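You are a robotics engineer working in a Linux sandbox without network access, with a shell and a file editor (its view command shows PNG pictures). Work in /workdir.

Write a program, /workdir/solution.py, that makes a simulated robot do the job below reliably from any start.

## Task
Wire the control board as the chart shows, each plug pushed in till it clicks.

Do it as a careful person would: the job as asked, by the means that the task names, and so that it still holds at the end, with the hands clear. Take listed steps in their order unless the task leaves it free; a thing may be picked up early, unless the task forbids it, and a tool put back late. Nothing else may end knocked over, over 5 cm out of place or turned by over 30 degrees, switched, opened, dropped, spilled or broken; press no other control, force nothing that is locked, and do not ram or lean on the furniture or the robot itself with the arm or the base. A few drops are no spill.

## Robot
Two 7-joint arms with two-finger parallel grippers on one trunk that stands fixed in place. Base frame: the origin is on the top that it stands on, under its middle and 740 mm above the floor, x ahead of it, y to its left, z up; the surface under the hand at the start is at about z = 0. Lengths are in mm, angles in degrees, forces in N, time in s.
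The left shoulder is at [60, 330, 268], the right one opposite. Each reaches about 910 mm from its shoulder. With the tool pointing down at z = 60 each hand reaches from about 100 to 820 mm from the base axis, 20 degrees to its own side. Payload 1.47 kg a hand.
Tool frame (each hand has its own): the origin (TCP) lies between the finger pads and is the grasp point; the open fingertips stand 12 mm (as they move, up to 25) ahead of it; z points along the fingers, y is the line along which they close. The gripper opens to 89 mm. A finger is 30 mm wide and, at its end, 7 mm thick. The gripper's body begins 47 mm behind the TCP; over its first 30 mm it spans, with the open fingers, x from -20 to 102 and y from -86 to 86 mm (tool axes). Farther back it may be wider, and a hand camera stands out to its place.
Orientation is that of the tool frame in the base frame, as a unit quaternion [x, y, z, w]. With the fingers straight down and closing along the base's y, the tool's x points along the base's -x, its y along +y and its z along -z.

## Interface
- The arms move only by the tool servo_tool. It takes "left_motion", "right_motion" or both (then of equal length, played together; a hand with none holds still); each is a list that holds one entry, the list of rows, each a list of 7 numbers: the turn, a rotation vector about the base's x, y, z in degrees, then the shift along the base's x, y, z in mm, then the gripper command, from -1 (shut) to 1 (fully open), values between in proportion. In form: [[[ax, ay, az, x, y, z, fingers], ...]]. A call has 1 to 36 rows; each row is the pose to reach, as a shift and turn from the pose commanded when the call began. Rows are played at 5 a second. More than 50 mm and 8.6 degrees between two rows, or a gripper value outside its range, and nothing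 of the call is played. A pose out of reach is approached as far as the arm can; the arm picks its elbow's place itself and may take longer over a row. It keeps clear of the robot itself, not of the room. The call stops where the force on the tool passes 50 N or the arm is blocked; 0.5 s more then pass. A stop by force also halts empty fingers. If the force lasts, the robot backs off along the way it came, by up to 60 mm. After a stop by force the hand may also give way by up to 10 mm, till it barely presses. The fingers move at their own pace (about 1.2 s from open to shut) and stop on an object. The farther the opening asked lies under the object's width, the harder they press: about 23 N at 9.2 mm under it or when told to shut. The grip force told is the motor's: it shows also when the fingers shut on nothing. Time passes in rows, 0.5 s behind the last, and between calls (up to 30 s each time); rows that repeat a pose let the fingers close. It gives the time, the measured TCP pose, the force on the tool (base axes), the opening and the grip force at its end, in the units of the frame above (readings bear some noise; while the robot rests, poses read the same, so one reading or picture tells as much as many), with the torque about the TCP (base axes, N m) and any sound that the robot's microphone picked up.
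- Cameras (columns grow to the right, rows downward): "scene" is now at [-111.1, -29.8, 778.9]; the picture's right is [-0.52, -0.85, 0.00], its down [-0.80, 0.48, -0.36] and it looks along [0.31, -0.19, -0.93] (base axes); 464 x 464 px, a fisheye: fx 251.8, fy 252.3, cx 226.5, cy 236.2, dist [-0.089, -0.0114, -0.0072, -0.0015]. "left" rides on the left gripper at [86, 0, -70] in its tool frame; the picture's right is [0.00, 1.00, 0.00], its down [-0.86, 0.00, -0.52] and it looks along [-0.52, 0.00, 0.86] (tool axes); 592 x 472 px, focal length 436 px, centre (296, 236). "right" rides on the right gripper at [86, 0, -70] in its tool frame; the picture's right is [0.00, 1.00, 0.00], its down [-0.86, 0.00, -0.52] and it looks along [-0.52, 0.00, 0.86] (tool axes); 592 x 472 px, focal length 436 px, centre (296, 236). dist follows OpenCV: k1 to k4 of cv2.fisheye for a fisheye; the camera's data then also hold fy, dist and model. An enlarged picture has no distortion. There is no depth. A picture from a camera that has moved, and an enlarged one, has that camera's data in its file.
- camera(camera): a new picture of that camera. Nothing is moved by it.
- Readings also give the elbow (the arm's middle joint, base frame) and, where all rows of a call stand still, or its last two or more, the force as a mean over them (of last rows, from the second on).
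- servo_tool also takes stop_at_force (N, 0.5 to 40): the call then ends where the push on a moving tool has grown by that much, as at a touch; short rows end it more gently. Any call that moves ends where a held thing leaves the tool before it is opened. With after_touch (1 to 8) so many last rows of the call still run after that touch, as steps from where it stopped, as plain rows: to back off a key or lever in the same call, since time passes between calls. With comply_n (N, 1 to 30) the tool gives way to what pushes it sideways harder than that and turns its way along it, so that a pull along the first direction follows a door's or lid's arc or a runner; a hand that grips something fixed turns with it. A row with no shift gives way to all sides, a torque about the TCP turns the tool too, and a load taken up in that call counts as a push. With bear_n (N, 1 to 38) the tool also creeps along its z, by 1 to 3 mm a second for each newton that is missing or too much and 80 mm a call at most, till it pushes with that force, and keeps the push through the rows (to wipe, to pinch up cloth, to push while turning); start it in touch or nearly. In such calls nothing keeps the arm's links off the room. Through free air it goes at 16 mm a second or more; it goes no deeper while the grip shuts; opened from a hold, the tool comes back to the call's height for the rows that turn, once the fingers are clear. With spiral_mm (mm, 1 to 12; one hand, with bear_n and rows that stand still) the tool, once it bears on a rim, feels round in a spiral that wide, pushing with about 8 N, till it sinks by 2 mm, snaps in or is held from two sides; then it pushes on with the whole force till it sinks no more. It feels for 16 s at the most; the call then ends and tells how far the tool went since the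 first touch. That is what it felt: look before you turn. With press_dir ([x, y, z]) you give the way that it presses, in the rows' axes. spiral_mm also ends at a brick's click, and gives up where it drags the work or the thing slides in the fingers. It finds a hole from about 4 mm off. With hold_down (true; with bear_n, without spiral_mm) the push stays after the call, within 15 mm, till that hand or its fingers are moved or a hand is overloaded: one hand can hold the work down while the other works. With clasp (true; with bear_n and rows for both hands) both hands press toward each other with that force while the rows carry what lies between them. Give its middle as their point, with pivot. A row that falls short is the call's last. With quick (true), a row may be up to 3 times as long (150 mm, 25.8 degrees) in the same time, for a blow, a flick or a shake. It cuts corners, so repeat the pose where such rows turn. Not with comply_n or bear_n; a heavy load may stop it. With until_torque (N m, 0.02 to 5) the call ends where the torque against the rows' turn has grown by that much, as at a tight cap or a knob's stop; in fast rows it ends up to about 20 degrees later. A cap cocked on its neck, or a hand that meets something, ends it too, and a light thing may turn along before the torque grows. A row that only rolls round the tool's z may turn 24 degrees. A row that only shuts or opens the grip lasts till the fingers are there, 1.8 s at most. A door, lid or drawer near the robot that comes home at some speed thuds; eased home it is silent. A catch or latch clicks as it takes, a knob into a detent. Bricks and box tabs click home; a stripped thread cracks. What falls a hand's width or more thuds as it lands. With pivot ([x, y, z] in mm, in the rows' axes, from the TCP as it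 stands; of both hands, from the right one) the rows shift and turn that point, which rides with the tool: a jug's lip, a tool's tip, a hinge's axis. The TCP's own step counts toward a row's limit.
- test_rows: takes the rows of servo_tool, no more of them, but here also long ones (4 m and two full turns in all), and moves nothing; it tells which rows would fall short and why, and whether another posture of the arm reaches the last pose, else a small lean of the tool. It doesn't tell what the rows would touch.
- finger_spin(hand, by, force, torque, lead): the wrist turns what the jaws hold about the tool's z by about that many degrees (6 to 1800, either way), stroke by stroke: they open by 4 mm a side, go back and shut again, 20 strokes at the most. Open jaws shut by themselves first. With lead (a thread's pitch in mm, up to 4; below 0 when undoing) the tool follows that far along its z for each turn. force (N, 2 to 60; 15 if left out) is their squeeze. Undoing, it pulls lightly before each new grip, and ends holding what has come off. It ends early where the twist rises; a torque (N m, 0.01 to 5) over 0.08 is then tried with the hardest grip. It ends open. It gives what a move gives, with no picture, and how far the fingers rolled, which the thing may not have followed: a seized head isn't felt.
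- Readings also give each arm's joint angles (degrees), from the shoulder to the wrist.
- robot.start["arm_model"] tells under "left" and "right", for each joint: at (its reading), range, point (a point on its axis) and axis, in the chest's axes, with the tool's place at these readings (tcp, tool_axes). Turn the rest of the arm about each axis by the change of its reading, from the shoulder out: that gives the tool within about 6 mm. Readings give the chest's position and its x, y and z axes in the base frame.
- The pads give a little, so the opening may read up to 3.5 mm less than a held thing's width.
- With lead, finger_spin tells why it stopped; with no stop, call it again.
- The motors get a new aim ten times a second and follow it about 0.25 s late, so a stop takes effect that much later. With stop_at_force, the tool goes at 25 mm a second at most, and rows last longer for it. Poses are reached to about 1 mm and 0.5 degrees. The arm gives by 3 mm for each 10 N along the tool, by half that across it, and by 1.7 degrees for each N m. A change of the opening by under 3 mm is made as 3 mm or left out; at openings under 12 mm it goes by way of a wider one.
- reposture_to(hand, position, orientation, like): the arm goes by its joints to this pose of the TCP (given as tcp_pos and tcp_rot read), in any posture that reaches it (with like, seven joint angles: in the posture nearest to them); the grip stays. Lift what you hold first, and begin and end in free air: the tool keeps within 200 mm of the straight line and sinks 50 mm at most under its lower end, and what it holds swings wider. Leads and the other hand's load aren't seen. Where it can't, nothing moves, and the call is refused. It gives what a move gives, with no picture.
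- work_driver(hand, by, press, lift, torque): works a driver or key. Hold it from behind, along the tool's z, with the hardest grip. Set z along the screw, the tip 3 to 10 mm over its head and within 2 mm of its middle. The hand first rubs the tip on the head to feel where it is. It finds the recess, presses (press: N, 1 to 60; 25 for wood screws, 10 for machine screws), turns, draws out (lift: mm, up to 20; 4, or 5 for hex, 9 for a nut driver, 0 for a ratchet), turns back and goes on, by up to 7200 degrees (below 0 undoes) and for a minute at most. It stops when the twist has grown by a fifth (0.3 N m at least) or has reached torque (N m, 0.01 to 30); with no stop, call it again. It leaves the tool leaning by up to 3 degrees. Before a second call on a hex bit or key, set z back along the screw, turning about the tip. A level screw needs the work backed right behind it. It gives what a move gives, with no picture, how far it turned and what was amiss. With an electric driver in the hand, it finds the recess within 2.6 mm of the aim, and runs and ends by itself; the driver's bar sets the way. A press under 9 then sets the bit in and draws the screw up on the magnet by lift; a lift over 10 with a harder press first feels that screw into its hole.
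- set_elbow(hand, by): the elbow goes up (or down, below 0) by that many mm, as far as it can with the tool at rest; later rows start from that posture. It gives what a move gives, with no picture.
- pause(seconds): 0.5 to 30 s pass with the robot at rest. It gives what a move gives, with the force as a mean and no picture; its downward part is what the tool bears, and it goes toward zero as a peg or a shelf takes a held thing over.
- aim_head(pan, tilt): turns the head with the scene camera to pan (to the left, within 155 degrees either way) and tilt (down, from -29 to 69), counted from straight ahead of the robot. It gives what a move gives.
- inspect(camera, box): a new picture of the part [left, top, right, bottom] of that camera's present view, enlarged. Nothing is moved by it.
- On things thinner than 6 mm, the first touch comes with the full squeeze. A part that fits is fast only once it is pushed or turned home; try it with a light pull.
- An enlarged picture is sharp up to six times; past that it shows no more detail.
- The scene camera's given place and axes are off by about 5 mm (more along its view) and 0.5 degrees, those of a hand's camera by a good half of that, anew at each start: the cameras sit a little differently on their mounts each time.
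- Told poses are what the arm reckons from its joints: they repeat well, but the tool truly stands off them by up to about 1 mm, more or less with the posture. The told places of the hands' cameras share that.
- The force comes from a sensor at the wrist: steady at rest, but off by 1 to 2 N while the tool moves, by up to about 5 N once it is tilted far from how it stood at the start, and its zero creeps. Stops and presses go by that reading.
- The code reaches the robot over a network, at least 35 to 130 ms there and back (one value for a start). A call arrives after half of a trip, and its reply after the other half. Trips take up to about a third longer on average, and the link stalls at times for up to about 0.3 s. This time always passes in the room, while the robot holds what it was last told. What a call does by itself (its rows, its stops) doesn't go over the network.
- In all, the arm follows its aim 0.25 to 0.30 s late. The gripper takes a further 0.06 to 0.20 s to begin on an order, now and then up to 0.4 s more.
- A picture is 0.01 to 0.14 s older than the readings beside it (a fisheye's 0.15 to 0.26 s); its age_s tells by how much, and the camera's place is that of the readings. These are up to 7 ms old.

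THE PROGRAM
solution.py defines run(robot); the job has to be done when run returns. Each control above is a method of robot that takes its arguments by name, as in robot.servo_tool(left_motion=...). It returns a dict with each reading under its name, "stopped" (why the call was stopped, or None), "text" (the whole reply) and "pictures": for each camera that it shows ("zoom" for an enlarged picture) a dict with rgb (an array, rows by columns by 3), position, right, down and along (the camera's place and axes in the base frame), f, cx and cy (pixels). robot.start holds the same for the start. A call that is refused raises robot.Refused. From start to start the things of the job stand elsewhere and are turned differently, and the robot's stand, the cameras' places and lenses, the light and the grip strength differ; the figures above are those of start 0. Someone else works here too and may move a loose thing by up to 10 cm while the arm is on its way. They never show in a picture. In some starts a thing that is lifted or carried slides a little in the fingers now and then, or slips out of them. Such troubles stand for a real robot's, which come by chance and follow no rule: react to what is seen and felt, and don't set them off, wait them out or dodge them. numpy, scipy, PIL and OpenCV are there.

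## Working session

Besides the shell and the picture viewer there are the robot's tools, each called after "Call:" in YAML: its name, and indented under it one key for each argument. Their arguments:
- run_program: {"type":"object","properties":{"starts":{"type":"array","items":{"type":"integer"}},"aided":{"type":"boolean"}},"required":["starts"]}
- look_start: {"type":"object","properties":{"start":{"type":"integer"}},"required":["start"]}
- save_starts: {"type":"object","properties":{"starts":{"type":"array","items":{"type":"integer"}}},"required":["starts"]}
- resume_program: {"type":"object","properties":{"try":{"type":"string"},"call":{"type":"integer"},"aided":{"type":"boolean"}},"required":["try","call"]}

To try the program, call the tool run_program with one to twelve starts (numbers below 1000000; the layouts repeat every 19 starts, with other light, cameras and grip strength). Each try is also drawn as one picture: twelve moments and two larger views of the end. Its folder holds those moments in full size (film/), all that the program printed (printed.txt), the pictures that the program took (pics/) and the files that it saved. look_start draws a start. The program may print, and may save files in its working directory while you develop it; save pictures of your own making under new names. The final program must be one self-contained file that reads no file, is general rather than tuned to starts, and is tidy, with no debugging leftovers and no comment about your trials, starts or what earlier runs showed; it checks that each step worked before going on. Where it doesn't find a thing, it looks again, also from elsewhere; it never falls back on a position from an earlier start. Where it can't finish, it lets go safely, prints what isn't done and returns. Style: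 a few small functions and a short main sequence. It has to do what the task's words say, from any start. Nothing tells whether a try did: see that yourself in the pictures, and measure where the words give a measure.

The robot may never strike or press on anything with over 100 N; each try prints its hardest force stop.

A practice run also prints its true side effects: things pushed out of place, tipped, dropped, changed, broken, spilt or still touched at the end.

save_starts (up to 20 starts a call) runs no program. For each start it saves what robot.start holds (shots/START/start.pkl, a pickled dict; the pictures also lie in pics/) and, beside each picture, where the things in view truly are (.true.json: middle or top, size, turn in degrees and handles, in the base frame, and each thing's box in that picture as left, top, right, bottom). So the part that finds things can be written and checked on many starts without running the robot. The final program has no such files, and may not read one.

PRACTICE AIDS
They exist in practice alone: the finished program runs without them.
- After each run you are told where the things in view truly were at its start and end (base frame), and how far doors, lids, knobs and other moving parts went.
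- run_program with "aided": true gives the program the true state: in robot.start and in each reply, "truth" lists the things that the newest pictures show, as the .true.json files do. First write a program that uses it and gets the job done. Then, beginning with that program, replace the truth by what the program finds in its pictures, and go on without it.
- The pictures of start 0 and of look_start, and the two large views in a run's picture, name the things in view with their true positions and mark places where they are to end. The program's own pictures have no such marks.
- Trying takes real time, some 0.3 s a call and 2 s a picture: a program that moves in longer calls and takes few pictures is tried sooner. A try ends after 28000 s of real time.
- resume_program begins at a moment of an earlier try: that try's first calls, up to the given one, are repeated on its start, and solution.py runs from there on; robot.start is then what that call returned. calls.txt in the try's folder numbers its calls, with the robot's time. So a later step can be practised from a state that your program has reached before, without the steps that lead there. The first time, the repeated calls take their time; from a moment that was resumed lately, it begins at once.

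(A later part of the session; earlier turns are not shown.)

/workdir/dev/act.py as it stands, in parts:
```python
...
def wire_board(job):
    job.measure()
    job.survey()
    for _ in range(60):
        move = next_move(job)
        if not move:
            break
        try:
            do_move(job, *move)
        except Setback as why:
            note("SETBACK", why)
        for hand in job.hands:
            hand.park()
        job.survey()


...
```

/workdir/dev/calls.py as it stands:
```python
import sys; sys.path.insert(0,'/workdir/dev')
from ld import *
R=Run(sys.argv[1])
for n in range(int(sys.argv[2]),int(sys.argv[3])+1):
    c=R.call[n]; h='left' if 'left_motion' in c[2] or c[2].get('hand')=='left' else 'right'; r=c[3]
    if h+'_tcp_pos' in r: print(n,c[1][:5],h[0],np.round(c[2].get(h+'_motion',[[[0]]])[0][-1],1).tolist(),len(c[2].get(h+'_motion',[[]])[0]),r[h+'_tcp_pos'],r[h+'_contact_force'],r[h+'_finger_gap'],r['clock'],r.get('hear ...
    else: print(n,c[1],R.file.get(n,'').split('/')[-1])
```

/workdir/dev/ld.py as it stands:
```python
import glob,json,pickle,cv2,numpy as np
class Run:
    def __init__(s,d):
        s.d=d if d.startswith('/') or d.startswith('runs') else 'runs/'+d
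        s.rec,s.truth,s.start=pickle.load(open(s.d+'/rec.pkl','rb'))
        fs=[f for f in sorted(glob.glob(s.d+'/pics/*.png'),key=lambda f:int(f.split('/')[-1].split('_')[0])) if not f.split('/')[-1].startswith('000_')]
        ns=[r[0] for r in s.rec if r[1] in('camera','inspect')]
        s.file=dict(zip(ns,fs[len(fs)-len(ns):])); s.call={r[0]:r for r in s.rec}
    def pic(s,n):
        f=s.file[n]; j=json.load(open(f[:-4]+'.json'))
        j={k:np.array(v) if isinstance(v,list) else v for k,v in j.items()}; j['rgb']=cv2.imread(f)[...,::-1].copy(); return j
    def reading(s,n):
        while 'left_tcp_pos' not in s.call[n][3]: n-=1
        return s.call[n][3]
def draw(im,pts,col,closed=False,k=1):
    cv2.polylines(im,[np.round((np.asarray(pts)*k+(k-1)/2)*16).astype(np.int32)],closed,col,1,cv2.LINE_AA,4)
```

View /workdir/dev/v.png

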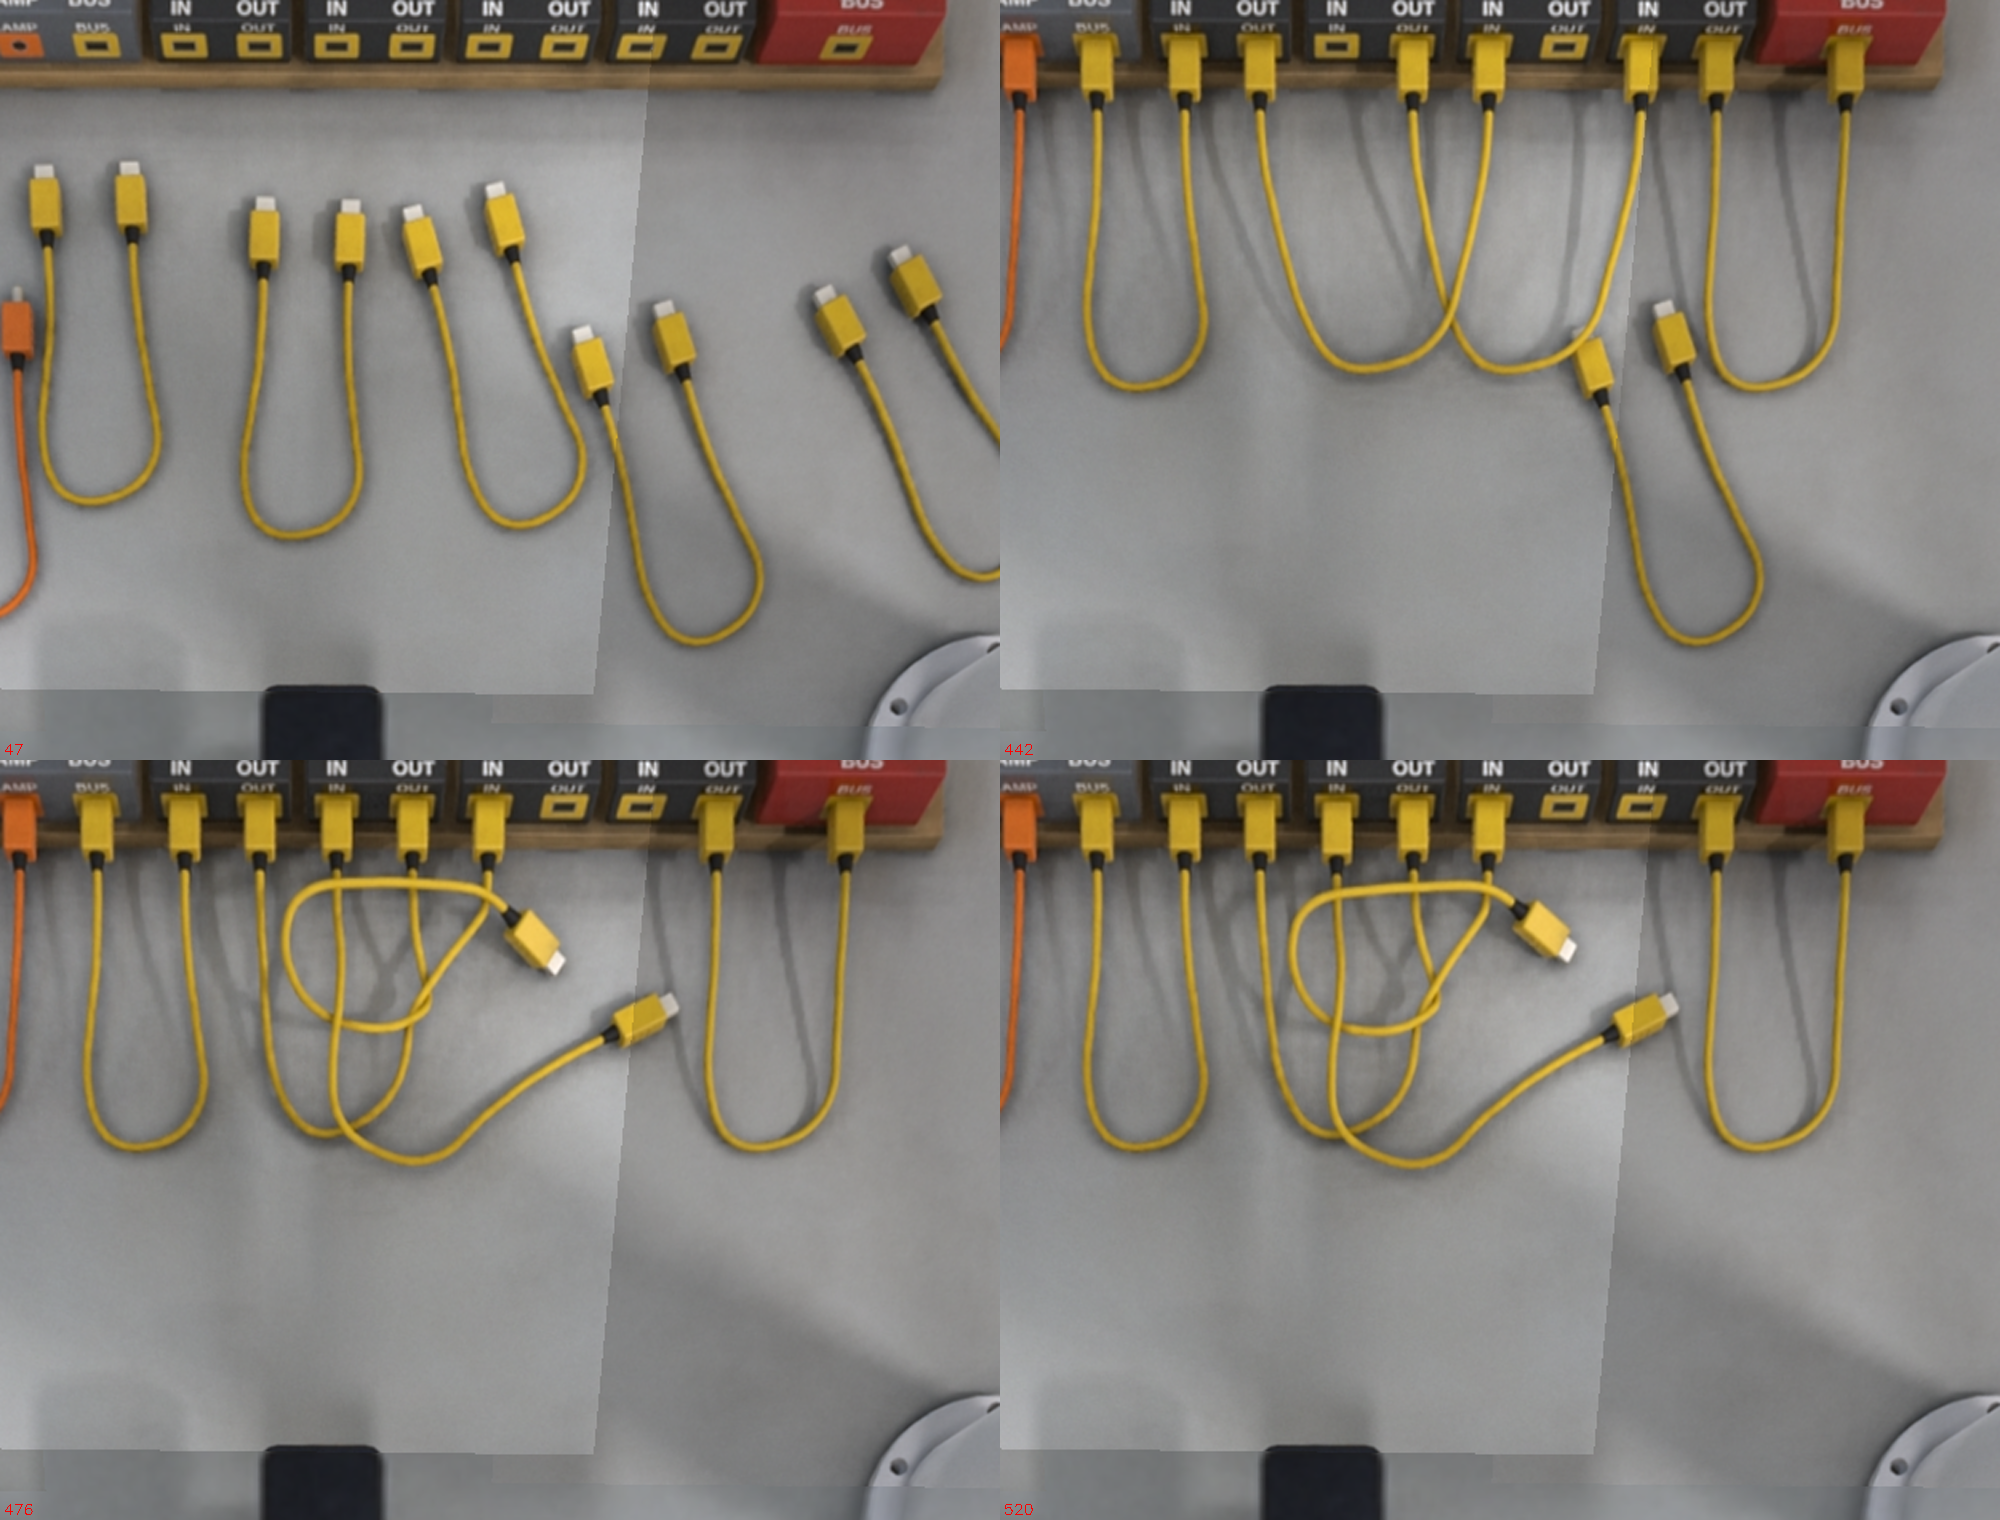

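```bash
cd /workdir; grep -v -E "^\S*\s*\S+\s+(close|down|shut|held|expect|survey)" runs/017_start28/log.txt | cut -c1-300 | head -90
```

```text
  28 calib left 22 0.24 [ -3.6   0.    3.2   0.1   0.   -0.3 399.4 292.2]
  42 calib right 20 0.13 [ -1.2   0.3   3.3  -0.1  -0.2   0.1 399.6 292.4]
  42 MOUNTS [[-3.646, 0.018, 3.185, 0.063, 0.024, -0.292], [-1.174, 0.306, 3.257, -0.082, -0.231, 0.054]] [0.768, 1.954, 4.77, -0.447, -0.037, -0.269] [[399.4, 290.66, 27.0], [400.42, -250.81, 27.0]]
  47   seen (283,280,-22)-(299,319,-22)/3 (348,154,-9)-(355,195,-9)/4 (283,-101,2)-(279,-59,3)/3 (350,-152,-7)-(355,-110,-6)/4 (339,-242,-4)-(341,-200,-3)/4 (308,34,7)-(314,-7,7)/3 (277,130,7)-(282,89,6)/3 [] 14
  47   options [(26.7, 196, 1), (26.8, -242, 13), (26.9, -200, 12), (27.1, 131, 4)]
  47 JOB orange[355.1, 195.5, 6.0, -9.7, 0.0, -0.0]/1.00 -> 1 cost 0.0 back 7
  72     push 1.7/6,1,2 3.4/8,1,3 4.2/12,1,4 8.9/9,1,3 CLICK
  82   seen (283,280,-22)-(299,319,-22)/3 1-(353,153,-25)/4 (283,-101,1)-(279,-59,3)/4 (350,-152,-7)-(355,-110,-6)/4 (339,-242,-3)-(341,-200,-3)/4 (308,34,7)-(314,-7,7)/3 (277,130,7)-(282,89,6)/3 [] 14
  82 JOB orange[353.8, 153.3, 6.0, -25.2, 0.0, -0.0]/1.00 -> 3 cost 0.0 back 7
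 105     push 1.7/5,1,2 3.4/8,1,3 4.5/12,1,4 8.8/10,1,3 CLICK
 115   seen (299,319,-22)-(283,280,-22)/3 1-3/6 (283,-101,1)-(279,-59,3)/3 (350,-152,-7)-(355,-110,-6)/4 (339,-242,-3)-(341,-200,-3)/4 (308,34,7)-(314,-7,7)/3 (277,130,7)-(282,89,6)/3 [] 14
 115   options [(30.0, 281, 2), (30.1, -242, 13), (30.1, -200, 12), (30.3, 131, 4)]
 115 JOB blue[283.3, 280.5, 6.0, -22.4, -0.0, -0.0]/1.00 -> 2 cost 0.0 back 7
 138     push 2.8/5,-0,2 5.6/5,-0,2 6.5/9,0,3 7.7/12,-1,4 12.0/9,0,3 CLICK
 148   seen 2-(319,308,53)/4 1-3/10 (283,-101,2)-(279,-59,3)/3 (350,-152,-7)-(355,-110,-6)/4 (339,-242,-3)-(341,-200,-3)/4 (308,34,7)-(314,-7,7)/3 (277,130,7)-(282,89,6)/3 [] 14
 148 JOB blue[319.2, 308.8, 6.0, 53.2, 0.0, -0.0]/1.00 -> 0 cost 0.0 back 7
 171     push 2.5/4,-2,1 3.7/7,-2,2 6.4/8,-2,2 7.4/12,-2,4 12.0/9,-2,2 CLICK
 181   seen 2-0/5 1-3/9 (283,-101,2)-(279,-59,3)/3 (350,-152,-8)-(355,-110,-6)/4 (339,-242,-3)-(341,-200,-3)/4 (308,34,7)-(314,-7,7)/3 (277,130,7)-(282,89,7)/4 [] 14
 181   options [(32.0, -200, 12), (32.1, -242, 13), (32.2, 131, 4), (36.0, -101, 11)]
 181 JOB yellow[341.1, -200.0, 6.0, -3.7, 0.0, -0.0]/0.99 -> 12 cost 0.0 back 7
 204     push 1.2/9,-1,3 2.7/11,-1,3 4.1/15,-1,5 7.8/14,-0,4 CLICK
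 214   seen 2-0/5 1-3/9 12-(359,-251,-20)/5 (283,-101,2)-(279,-59,3)/3 (350,-152,-8)-(355,-110,-6)/4 (308,34,7)-(314,-7,7)/3 (277,130,7)-(282,89,6)/3 [] 14
 214 JOB yellow[359.4, -251.4, 6.0, -20.9, 0.0, -0.0]/0.99 -> 13 cost 0.0 back 7
 237     push 1.1/8,-1,3 2.6/10,-1,3 3.7/13,-1,4 7.5/10,-1,3 CLICK
 247   seen 2-0/5 1-3/9 12-13/7 (283,-101,1)-(279,-59,3)/3 (350,-152,-8)-(355,-110,-6)/4 (308,34,7)-(314,-7,7)/3 (277,130,7)-(282,89,6)/3 [] 14
 247   options [(35.6, 131, 4), (37.6, -101, 11), (41.8, -111, 8), (42.3, -153, 11)]
 247 JOB yellow[277.8, 130.9, 6.0, 7.5, 0.0, 0.0]/0.98 -> 4 cost 1.6 back 13
 270     push 1.4/5,0,-1 2.2/10,1,0 4.0/13,1,1 7.8/11,1,1 CLICK
 280   seen 2-0/5 1-3/9 12-13/7 4-(369,58,-10)/5 (283,-101,2)-(279,-59,3)/3 (350,-152,-7)-(355,-110,-6)/4 (308,34,7)-(314,-7,7)/3 [] 14
 280 JOB yellow[369.4, 58.7, 6.0, -10.1, 0.0, 0.0]/0.99 -> 5 cost 0.0 back 7
 302     push 1.3/7,0,1 2.8/10,-0,2 3.8/13,0,3 7.7/11,-0,3 CLICK
 312   seen 2-0/4 1-3/9 12-13/7 4-5/7 (283,-101,2)-(279,-59,3)/3 (355,-110,-6)-(350,-152,-8)/4 (308,34,7)-(314,-7,7)/3 [] 14
 312   options [(34.9, -101, 11), (35.9, 34, 6), (40.5, -111, 8), (40.8, -59, 6)]
 312 JOB yellow[283.5, -101.3, 6.0, 2.3, 0.0, -0.0]/1.00 -> 11 cost 5.0 back 7
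 334     push 1.3/7,0,-0 2.7/11,0,0 3.4/13,-0,1 7.4/12,-1,1 CLICK
 344   seen 2-0/5 1-3/9 12-13/7 4-5/6 11-(313,-42,52)/3 (376,-132,42)-(375,-176,-3)/5 (308,34,7)-(314,-7,7)/3 [] 14
 344 JOB yellow[313.8, -42.6, 6.0, 52.7, 0.0, 0.0]/0.99 -> 8 cost 0.0 back 7
 368     push 1.2/7,-1,2 2.4/11,-2,4 7.1/7,-1,2 CLICK
 378   seen 2-0/5 1-3/9 12-13/7 4-5/7 11-8/6 (376,-132,42)-(375,-176,-3)/5 (308,34,7)-(314,-7,7)/3 [] 14
 378   options [(58.3, -8, 9), (64.3, -8, 10), (71.5, -133, 9), (72.2, -177, 9)]
 378 JOB yellow[314.8, -7.5, 6.0, 7.3, 0.0, -0.0]/0.99 -> 9 cost 0.0 back 7
 403     push 0.7/7,-1,2 2.7/10,-1,4 3.6/14,-2,5 7.5/12,-2,4 CLICK
 413   seen 2-0/5 1-3/9 12-13/7 4-5/6 11-8/6 9-(318,32,50)/4 (376,-132,42)-(375,-176,-3)/5 [] 14
 413 JOB yellow[318.4, 32.5, 6.0, 50.6, -0.0, -0.0]/0.97 -> 6 cost 0.0 back 7
 435     push 1.0/6,-1,-1 1.9/10,-0,0 3.6/13,0,1 7.6/10,0,0 CLICK
 445   seen 2-0/5 1-3/9 12-13/7 4-5/6 11-8/6 9-6/6 (376,-132,42)-(375,-177,-4)/5 [] 14
 445   options [(54.3, -133, 7), (63.4, -133, 10), (70.2, -177, 7), (79.9, -177, 10)]
 445 JOB yellow[376.8, -132.7, 6.0, 42.3, -0.0, 0.0]/0.98 -> 7 cost 30.0 back 7
 445   tug (22.0, 20.2, yellow[308.5, -100.3, 6.0, 37.1, 0.0, 0.0]/1.00, Tug(grip=array([ 328.1, -172.1,    2. ]), yaw=33.042893286720776, shift=array([-71.3,  36.3,   0. ]), twist=0, aloft=False))
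      !! 448 servo_tool [] stopped in row 9 (right hand): the force on the tool changed by as much as was asked; the commanded  None
      !! 455 servo_tool [] stopped in row 1 (right hand): the force on the tool changed by as much as was asked; the commanded  None
 464   seen 2-0/5 1-3/9 12-13/7 4-5/6 11-8/5 9-6/5 (318,-146,0)-(305,-97,48)/5 [] 14
 464   options [(23.3, -97, 7), (34.5, -97, 10), (41.6, -146, 10), (53.1, -146, 7)]
 464 JOB yellow[305.1, -97.1, 6.0, 48.7, -0.0, 0.0]/0.97 -> 7 cost 0.0 back 7
 485     push 0.9/6,-1,2 1.4/13,-3,4 MISS
      !! 493 servo_tool [] stopped in row 3 (right hand): it sank and bears again, or is held from two sides; the commanded pos None
 493     spiral [7.1 0.  0.3] 
 497     push 4.1/1,0,1 4.2/7,-1,3 4.6/12,-2,4 8.6/9,-2,2 CLICK
 507   seen 2-0/6 1-3/9 12-13/7 4-5/6 11-8/4 9-6/5 7-(374,-56,-17)/6 [] 14
 507 JOB yellow[374.3, -56.8, 6.0, -17.1, -0.0, 0.0]/0.90 -> 10 cost 30.0 back 7
 507   tug (36.3, 14.6, yellow[347.3, -56.5, 6.0, -11.8, 0.0, 0.0]/1.00, Tug(grip=array([287.8, -21.1,   2. ]), yaw=-17.901601272243827, shift=array([-29.3,  -6.3,   0. ]), twist=0, aloft=False))
      !! 514 servo_tool [] stopped in row 6 (right hand): the force on the tool changed by as much as was asked; the commanded  None
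 517 SETBACK a cable drew tight
 526   seen 2-0/5 1-3/9 12-13/7 4-5/6 11-8/5 6-7/10 (374,-37,-137)-(392,-77,-148)/30 [yellow[392.3, -77.2, 6.0, -148.2, -0.0, -0.0]/0.52] 14
 526 JOB yellow[387.8, -7.3, 27.0, 1.7, -0.0, 0.0]/0.99 -> None cost 0.0 back 7
      !! 538 servo_tool []  pop
 541 SETBACK it was in the wrong socket
 555   search yellow [yellow[392.2, -88.9, 6.0, -134.1, -0.0, -0.0]/0.49]
 555   seen 2-0/5 1-3/9 12-13/7 4-5/6 11-8/5 6-(392,-88,-134)/30 (344,0,38)-(339,-34,15)/5 [yellow[392.2, -88.9, 6.0, -134.1, -0.0, -0.0]/0.49] 14
 555 JOB yellow[392.2, -88.9, 6.0, -134.1, -0.0, -0.0]/0.49 -> 9 cost 42.0 back 7
 555   tug (6.8, 3.9, yellow[345.7, -82.0, 6.0, -64.2, 0.0, 0.0]/1.00, Tug(grip=array([356.5, -72.9,   2. ]), yaw=-11.298641750695662, shift=array([-36.3, -41.3,   0. ]), twist=70.0, aloft=True))
 560 SETBACK the fingers did not shut on it
 574   search yellow [yellow[392.6, -88.9, 6.0, -134.2, -0.0, -0.0]/0.49]
 574   seen 2-0/5 1-3/9 12-13/6 4-5/6 11-8/4 6-(392,-88,-134)/30 (344,0,38)-(339,-34,15)/5 [yellow[392.6, -88.9, 6.0, -134.2, -0.0, -0.0]/0.49] 14
 574 JOB yellow[392.6, -88.9, 6.0, -134.2, -0.0, -0.0]/0.49 -> 9 cost 42.0 back 7
 574   tug (14.2, 12.7, yellow[275.2, -10.4, 6.0, -64.3, 0.0, 0.0]/1.00, Tug(grip=array([347.5, -70.9,   2. ]), yaw=-15.088535338711662, shift=array([-106.2,   28.6,    0. ]), twist=70.0, aloft=True))
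 579 SETBACK the fingers did not shut on it
 592   search yellow [yellow[394.2, -87.0, 6.0, -133.2, 0.0, 0.0]/0.50]
 592   seen 2-0/5 1-3/9 12-13/7 4-5/7 11-8/4 6-(394,-86,-133)/30 (344,0,38)-(339,-34,15)/5 [yellow[394.2, -87.0, 6.0, -133.2, 0.0, 0.0]/0.50] 14
 592 JOB yellow[394.2, -87.0, 6.0, -133.2, 0.0, 0.0]/0.50 -> 9 cost 42.0 back 7
 592   tug (13.7, 12.4, yellow[274.7, -13.3, 6.0, -63.3, 0.0, 0.0]/1.00, Tug(grip=array([361.2, -73.5,   2. ]), yaw=-13.279010663169297, shift=array([-107.1,   25.3,    0. ]), twist=70.0, aloft=True))
      !! 595 servo_tool [] stopped in row 6 (right hand): the force on the tool changed by as much as was asked; the commanded  None
 595 SETBACK the fingers met something
 603   seen 2-0/5 1-3/9 12-13/7 4-5/6 11-8/4 6-(393,-77,-149)/30 (343,0,37)-(338,-34,15)/5 [yellow[393.8, -77.9, 6.0, -149.0, 0.0, 0.0]/0.64] 14
 603 JOB yellow[393.8, -77.9, 6.0, -149.0, 0.0, 0.0]/0.64 -> 9 cost 42.0 back 7
 603   tug (24.3, 21.4, yellow[332.3, -85.1, 6.0, -79.1, 0.0, 0.0]/1.00, Tug(grip=array([355.3, -79.2,   2. ]), yaw=-9.385187219925072, shift=array([-34.9, -42.5,   0. ]), twist=70.0, aloft=True))
 608 SETBACK the fingers did not shut on it
 617   seen 2-0/5 1-3/9 12-13/6 4-5/6 11-8/4 6-(392,-78,-146)/30 (339,-33,16)-(343,0,38)/4 [yellow[392.8, -78.0, 6.0, -146.9, 0.0, 0.0]/0.62] 14
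 617 JOB yellow[392.8, -78.0, 6.0, -146.9, 0.0, 0.0]/0.62 -> 9 cost 42.0 back 7
 617   tug (29.0, 26.2, yellow[330.9, -82.5, 6.0, -76.9, 0.0, 0.0]/1.00, Tug(grip=array([349.8, -77.1,   2. ]), yaw=-11.398084930400795, shift=array([-36.4, -41.3,   0. ]), twist=70.0, aloft=True))
```

```bash
cd /workdir; python3 dev/sv.py runs/017_start28 3 "(100,440,-280,100)" 1.6 312 344 445 464 507 526; python3 dev/calls.py runs/017_start28 507 518 | cut -c1-250
```

```text
507 inspect 552_zoom.png
508 servo r [0.6, 0.4, -18.4, -93.6, 260.3, -130.0, -0.7] 8 [288.3, -20.7, 149.6] [0.8, 0.3, -0.2] 11.9 718.7  
509 servo r [0.0, 0.0, 0.0, 0.0, 0.0, -85.0, -0.7] 5 [288.5, -21.1, 64.7] [0.3, 0.4, 0.4] 11.9 720.3  
510 servo r [0.0, 0.0, 0.0, 0.0, 0.0, -39.7, -0.7] 9 [288.6, -21.6, 25.3] [0.5, 0.3, 0.4] 11.9 722.8  
511 servo r [0.0, 0.0, 0.0, 0.0, 0.0, 0.0, -1.0] 1 [288.6, -21.6, 25.3] [0.2, 0.3, 0.4] 2.9 724.3  
512 servo r [0.0, 0.0, 0.0, 0.0, 0.0, 0.0, -1.0] 2 [288.6, -21.6, 25.4] [0.2, 0.3, 0.4] 2.9 725.3  
513 servo r [0.0, 0.0, 0.0, 0.0, 0.0, 7.7, -1.0] 2 [288.3, -21.2, 33.0] [0.7, -0.1, -0.1] 2.9 726.4  
514 servo r [0.0, 0.0, 0.0, -29.3, -6.3, 0.0, -1.0] 6 [263.8, -26.6, 33.0] [2.3, -0.3, 0.3] 2.9 728.5  stopped in row
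515 servo r [0.0, 0.0, 0.0, 24.0, 5.5, 0.0, -1.0] 5 [286.9, -20.6, 32.4] [-0.3, -0.5, -0.2] 2.9 730.2  
516 servo r [0.0, 0.0, 0.0, 0.0, 0.0, 0.0, -1.0] 1 [286.9, -20.7, 32.5] [-0.5, -0.3, -0.2] 2.9 731.0  
517 servo r [0.0, 0.0, 0.0, 0.0, 0.0, -5.0, -1.0] 1 [287.1, -20.9, 28.5] [-0.2, 0.3, 0.0] 2.9 731.9  
518 servo r [0.0, 0.0, 0.0, 0.0, 0.0, 0.0, -0.7] 1 [287.1, -20.9, 28.4] [0.3, 0.3, -0.3] 11.5 733.5  
```

View /workdir/dev/v.png

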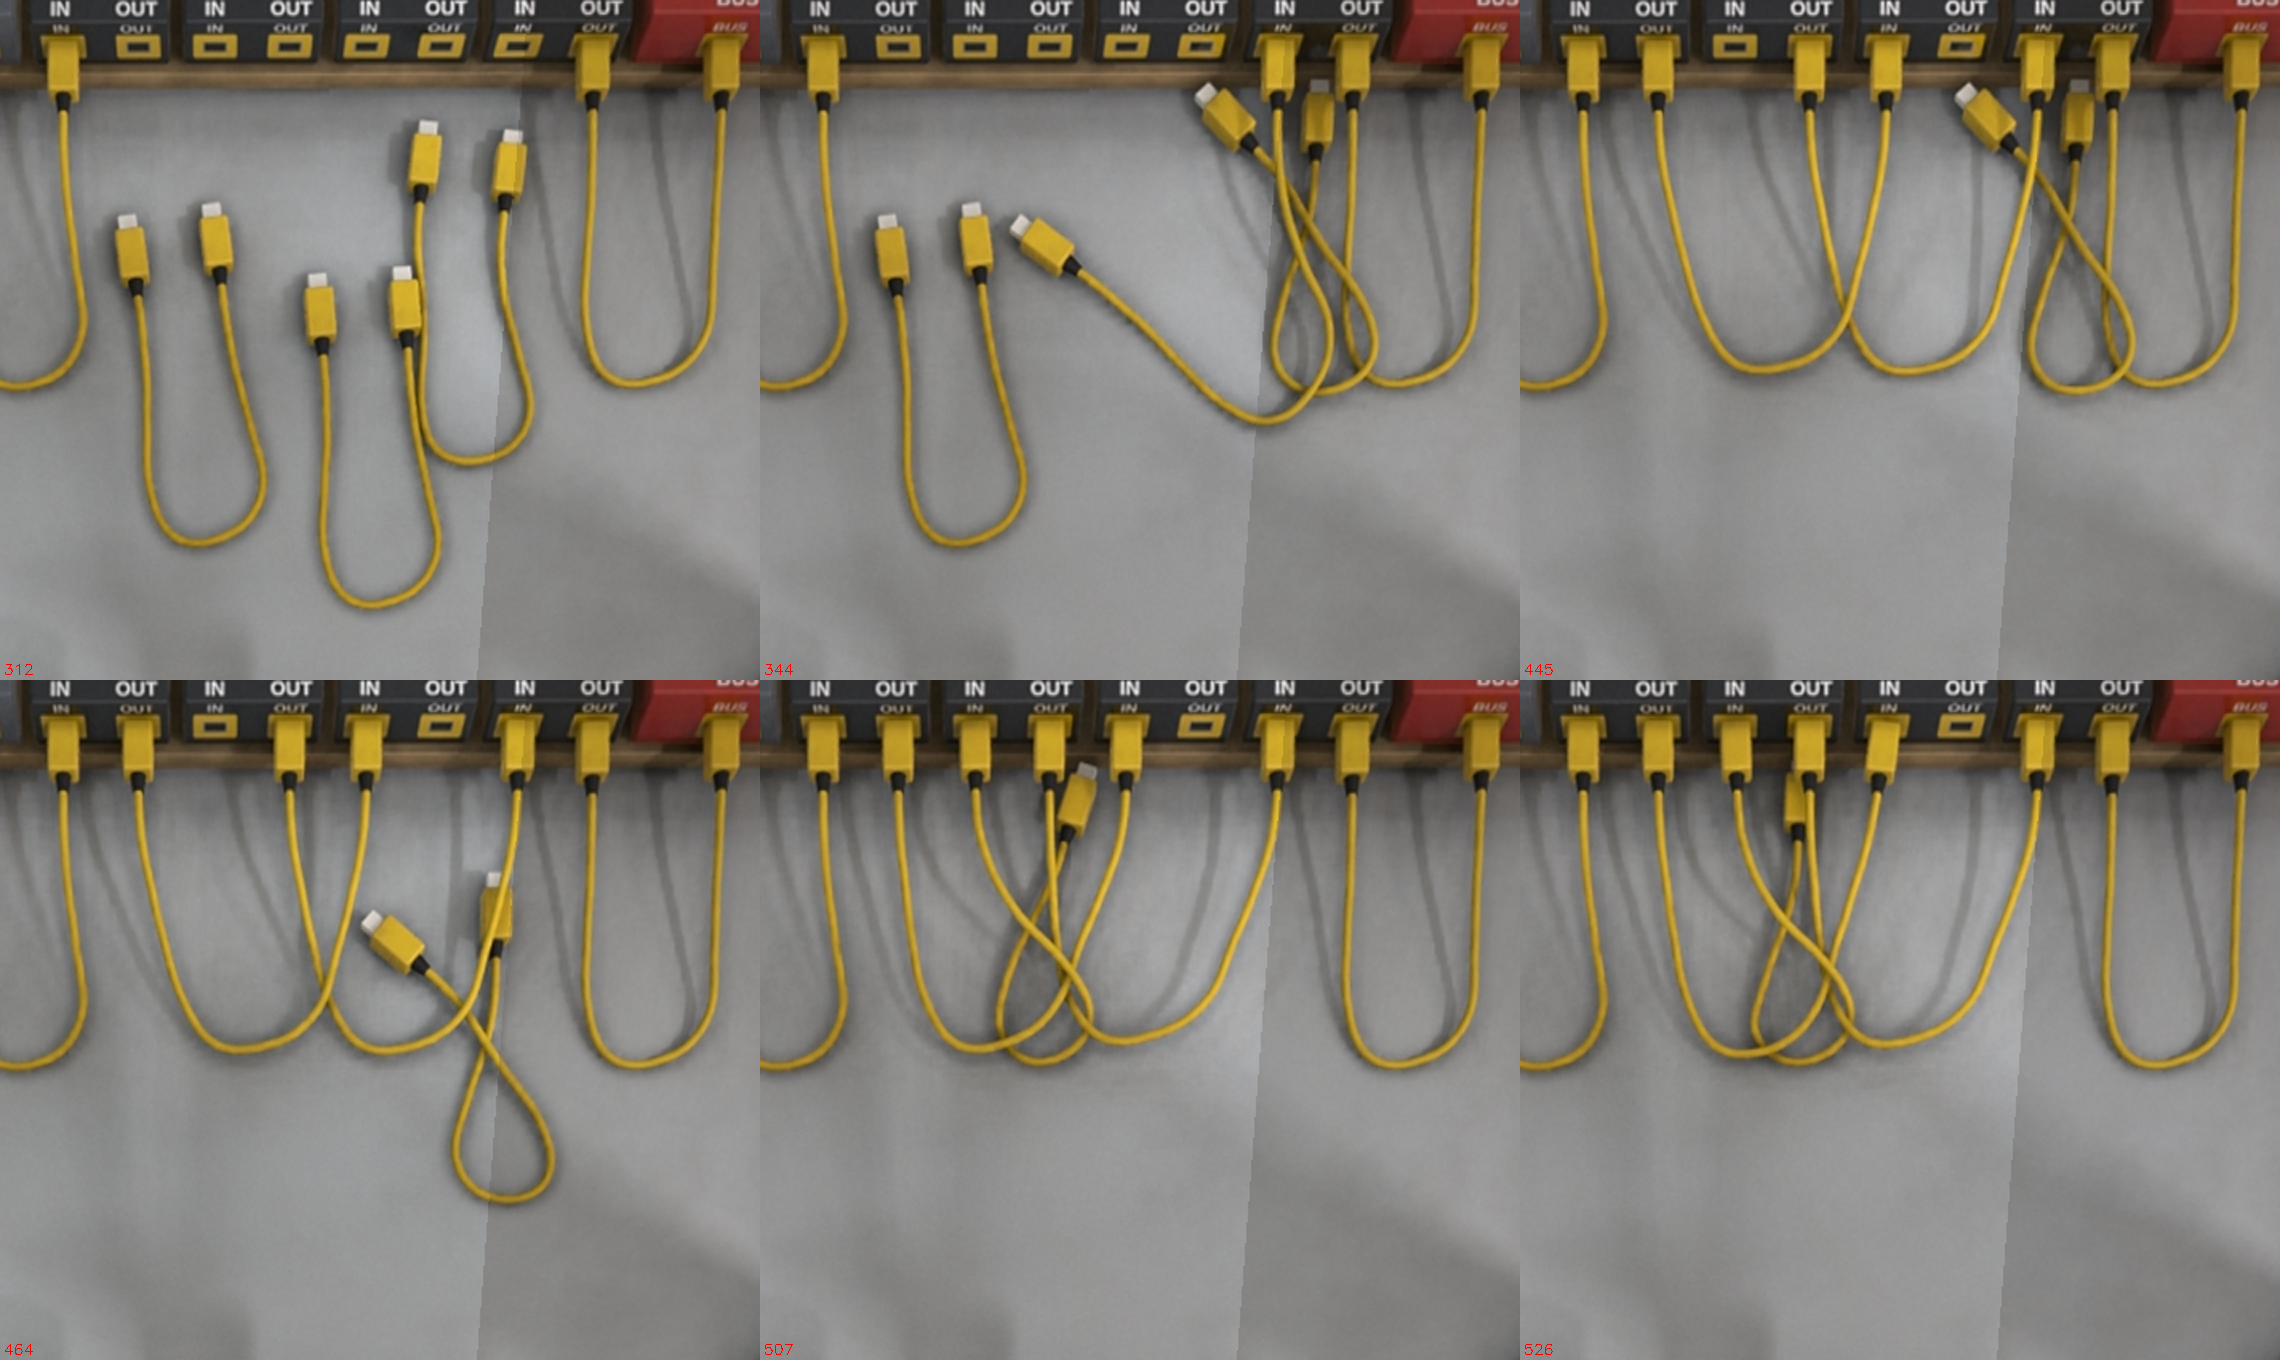

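```bash
cd /workdir; cat dev/sv.py dev/ld.py dev/shim.py dev/off.py dev/lay.py dev/sum.sh solution.py; ls runs shots; sed -i 's/for _ in range(60):/for _ in range(28):/' dev/act.py
```

```text
import sys,re; sys.path.insert(0,'/workdir/dev')
from see import *; from ld import *; from mont import mont
def mounts(R):
    l=[x for x in open(R.d+'/log.txt') if 'MOUNTS' in x][0].split('MOUNTS')[1]
    return eval('['+l.replace(']] [',']], [').replace('] [[','], [[')+']')
def surveys(R): return [int(x.split()[0]) for x in open(R.d+'/log.txt') if ' survey' in x]
def over(R,n):
    m=np.array(mounts(R)[1]); return overhead([View(R.pic(k),m) for k in range(n-3,n+1)])
def crop(v,x0,x1,y0,y1):
    a=v.project(np.array([x1,y1,0.])).astype(int); b=v.project(np.array([x0,y0,0.])).astype(int)
    return np.clip(v.picture['rgb'][...,::-1]*1.45,0,255).astype(np.uint8)[max(a[1],0):b[1],max(a[0],0):b[0]].copy()
if __name__=='__main__':
    R=Run(sys.argv[1]); cols=int(sys.argv[2]); box=eval(sys.argv[3]); k=float(sys.argv[4]); ns=[int(a) for a in sys.argv[5:]] or surveys(R)
    ims=[]
    for n in ns:
        im=crop(over(R,n),*box); im=cv2.resize(im,None,fx=k,fy=k,interpolation=cv2.INTER_AREA if k<1 else cv2.INTER_CUBIC); cv2.putText(im,str(n),(3,im.shape[0]-6),0,.5,(0,0,255),1); ims.append(im)
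    while len(ims)%cols: ims.append(ims[0]*0)
    cv2.imwrite('/workdir/dev/v.png',mont(ims,cols))
import glob,json,pickle,cv2,numpy as np
class Run:
    def __init__(s,d):
        s.d=d if d.startswith('/') or d.startswith('runs') else 'runs/'+d
        s.rec,s.truth,s.start=pickle.load(open(s.d+'/rec.pkl','rb'))
        fs=[f for f in sorted(glob.glob(s.d+'/pics/*.png'),key=lambda f:int(f.split('/')[-1].split('_')[0])) if not f.split('/')[-1].startswith('000_')]
        ns=[r[0] for r in s.rec if r[1] in('camera','inspect')]
        s.file=dict(zip(ns,fs[len(fs)-len(ns):])); s.call={r[0]:r for r in s.rec}
    def pic(s,n):
        f=s.file[n]; j=json.load(open(f[:-4]+'.json'))
        j={k:np.array(v) if isinstance(v,list) else v for k,v in j.items()}; j['rgb']=cv2.imread(f)[...,::-1].copy(); return j
    def reading(s,n):
        while 'left_tcp_pos' not in s.call[n][3]: n-=1
        return s.call[n][3]
def draw(im,pts,col,closed=False,k=1):
    cv2.polylines(im,[np.round((np.asarray(pts)*k+(k-1)/2)*16).astype(np.int32)],closed,col,1,cv2.LINE_AA,4)
import sys,time,traceback,pickle
import numpy as np
class Proxy:
    def __init__(s,r): s._r=r; s.start=r.start; s.Refused=r.Refused; s.n=0; s.truth={}; s.rec=[]
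    def __getattr__(s,k):
        f=getattr(s._r,k)
        def g(**kw):
            s.n+=1
            x=f(**kw)
            if 'truth' in x: s.truth[s.n]=x['truth']
            s.rec.append((s.n,k,kw,{a:b for a,b in x.items() if a not in('pictures','text','truth')}))
            odd=[a for a in x if 'leant' in a]
            if odd or x.get('stopped') or (x.get('heard') not in (None,'snap')): print('      !!',s.n,k,odd,(x.get('stopped') or '')[:100],x.get('heard'))
            return x
        return g
def go(robot,mod,fn='run'):
    p=Proxy(robot); out=open('log.txt','w'); old=sys.stdout; sys.stdout=out
    np.set_printoptions(precision=1,suppress=True,linewidth=250,legacy='1.25')
    def note(*a): print('%4d'%p.n,*a,flush=True)
    for m in (mod,sys.modules.get('plan')):
        if m: m.note=note
    t=time.time()
    try: getattr(mod,fn)(p)
    except Exception: traceback.print_exc(file=out)
    print('real',round(time.time()-t),'cpu',round(time.process_time())); sys.stdout=old; out.close()
    pickle.dump((p.rec,p.truth,{a:b for a,b in robot.start.items()}),open('rec.pkl','wb'))
    print(''.join(open('log.txt').readlines()[-2:])[-200:])
# offline replay of surveys and planning
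import sys,time; sys.path.insert(0,'/workdir/dev')
from sv import *
import act,plan
np.set_printoptions(precision=1,suppress=True,linewidth=250,legacy='1.25')
def job_of(R):
    class F: start=R.start
    j=act.Job(F()); M=mounts(R); j.mount=np.array(M[1]); S=np.array(M[2]); j.sockets=S[0]+np.outer(ALONG/ALONG[-1],S[1]-S[0])
    for h,m in zip(j.hands,M[0]): h.mount=np.array(m); h.sockets=j.sockets
    j.search=lambda *a: []
    return j
def replay(j,R,n):
    act.scene_pictures=lambda r:[R.pic(k) for k in range(n-3,n+1)]
    v=over(R,n); now=[k for k in range(14) if plug_at(v,j.sockets,k)]
    j.filled=[k for k in j.filled if k in now]+[k for k in now if k not in j.filled]
    j.survey(); return v
if __name__=='__main__':
    R=Run(sys.argv[1]); j=job_of(R)
    for n in [int(a) for a in sys.argv[2:]] or surveys(R):
        print('==',n); t=time.time(); replay(j,R,n); t1=time.time(); m=plan.next_move(j)
        if m:
            c=plan.best_grip(j.points(but=[m[0]]),m[0]); print('  ->',m,np.round(c,1))
            if c[0]>=10: plan.best_tug(j,m[0],j.sockets[m[1]])
        print('  t %.1f %.1f'%(t1-t,time.time()-t1))
import json,glob,cv2,numpy as np,sys
sys.path.insert(0,'dev'); from mont import mont
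ims=[]
names=set()
for s in range(19):
    im=np.full((190,520,3),235,np.uint8); P=lambda p:(int((520-p[1])/2),int((490-p[0])/2))
    seen=set()
    for f in glob.glob(f'shots/{s}/pics/*.true.json'):
        for t in json.load(open(f))['things']:
            names.add(t['name'])
            key=(t['name'],tuple(t['centre']))
            if key in seen: continue
            seen.add(key)
            col={'b':(200,80,0),'o':(0,90,255),'y':(0,170,170)}.get(t['name'][0],(0,0,0))
            if 'lead' in t['name']: cv2.polylines(im,[np.array([P(c) for c in t['corners']])],True,col,1)
            elif 'plug' in t['name']: cv2.circle(im,P(t['centre']),3,col,-1)
            elif 'board' in t['name'] and 'size' in t:
                c=t['centre']; L=max(t['size'][:2]); W=min(t['size'][:2]); cv2.rectangle(im,P([c[0]-W/2,c[1]-L/2]),P([c[0]+W/2,c[1]+L/2]),(90,90,90),1)
    cv2.putText(im,str(s),(5,15),0,.5,(0,0,0)); ims.append(im)
print(names)
cv2.imwrite('dev/v.png',mont(ims+[ims[0]*0]*2,3))
#!/bin/bash
for d in runs/$1_start*; do f=$d/log.txt; echo "$d jobs $(grep -c JOB $f) tugs $(grep -c ' tug ' $f) miss $(grep -c MISS $f) spiral $(grep -c spiral $f) pops $(grep -c ' pop' $f) search $(grep -c search $f) $(grep 'unwired' $f) $(tail -1 $f)"; grep "SETBACK\|Error" $f | cut -c1-120 | sed 's/^/      /'; done
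import sys
sys.path.insert(0,'/workdir/dev')
def run(robot):
    import shim,act
    shim.go(robot,act)
runs:
002_start0
003_start0
004_start0
004_start2
005_start0
006_start0
007_start0
008_start0
009_start19
009_start20
009_start21
009_start22
009_start23
009_start24
010_start21
011_start21
012_start21
013_start19
013_start21
014_start19
014_start21
015_start19
016_start19
016_start21
016_start23
016_start31
017_start20
017_start22
017_start24
017_start25
017_start26
017_start27
017_start28
017_start29

shots:
0
1
10
11
12
13
14
15
16
17
18
2
3
4
5
6
7
8
9
```

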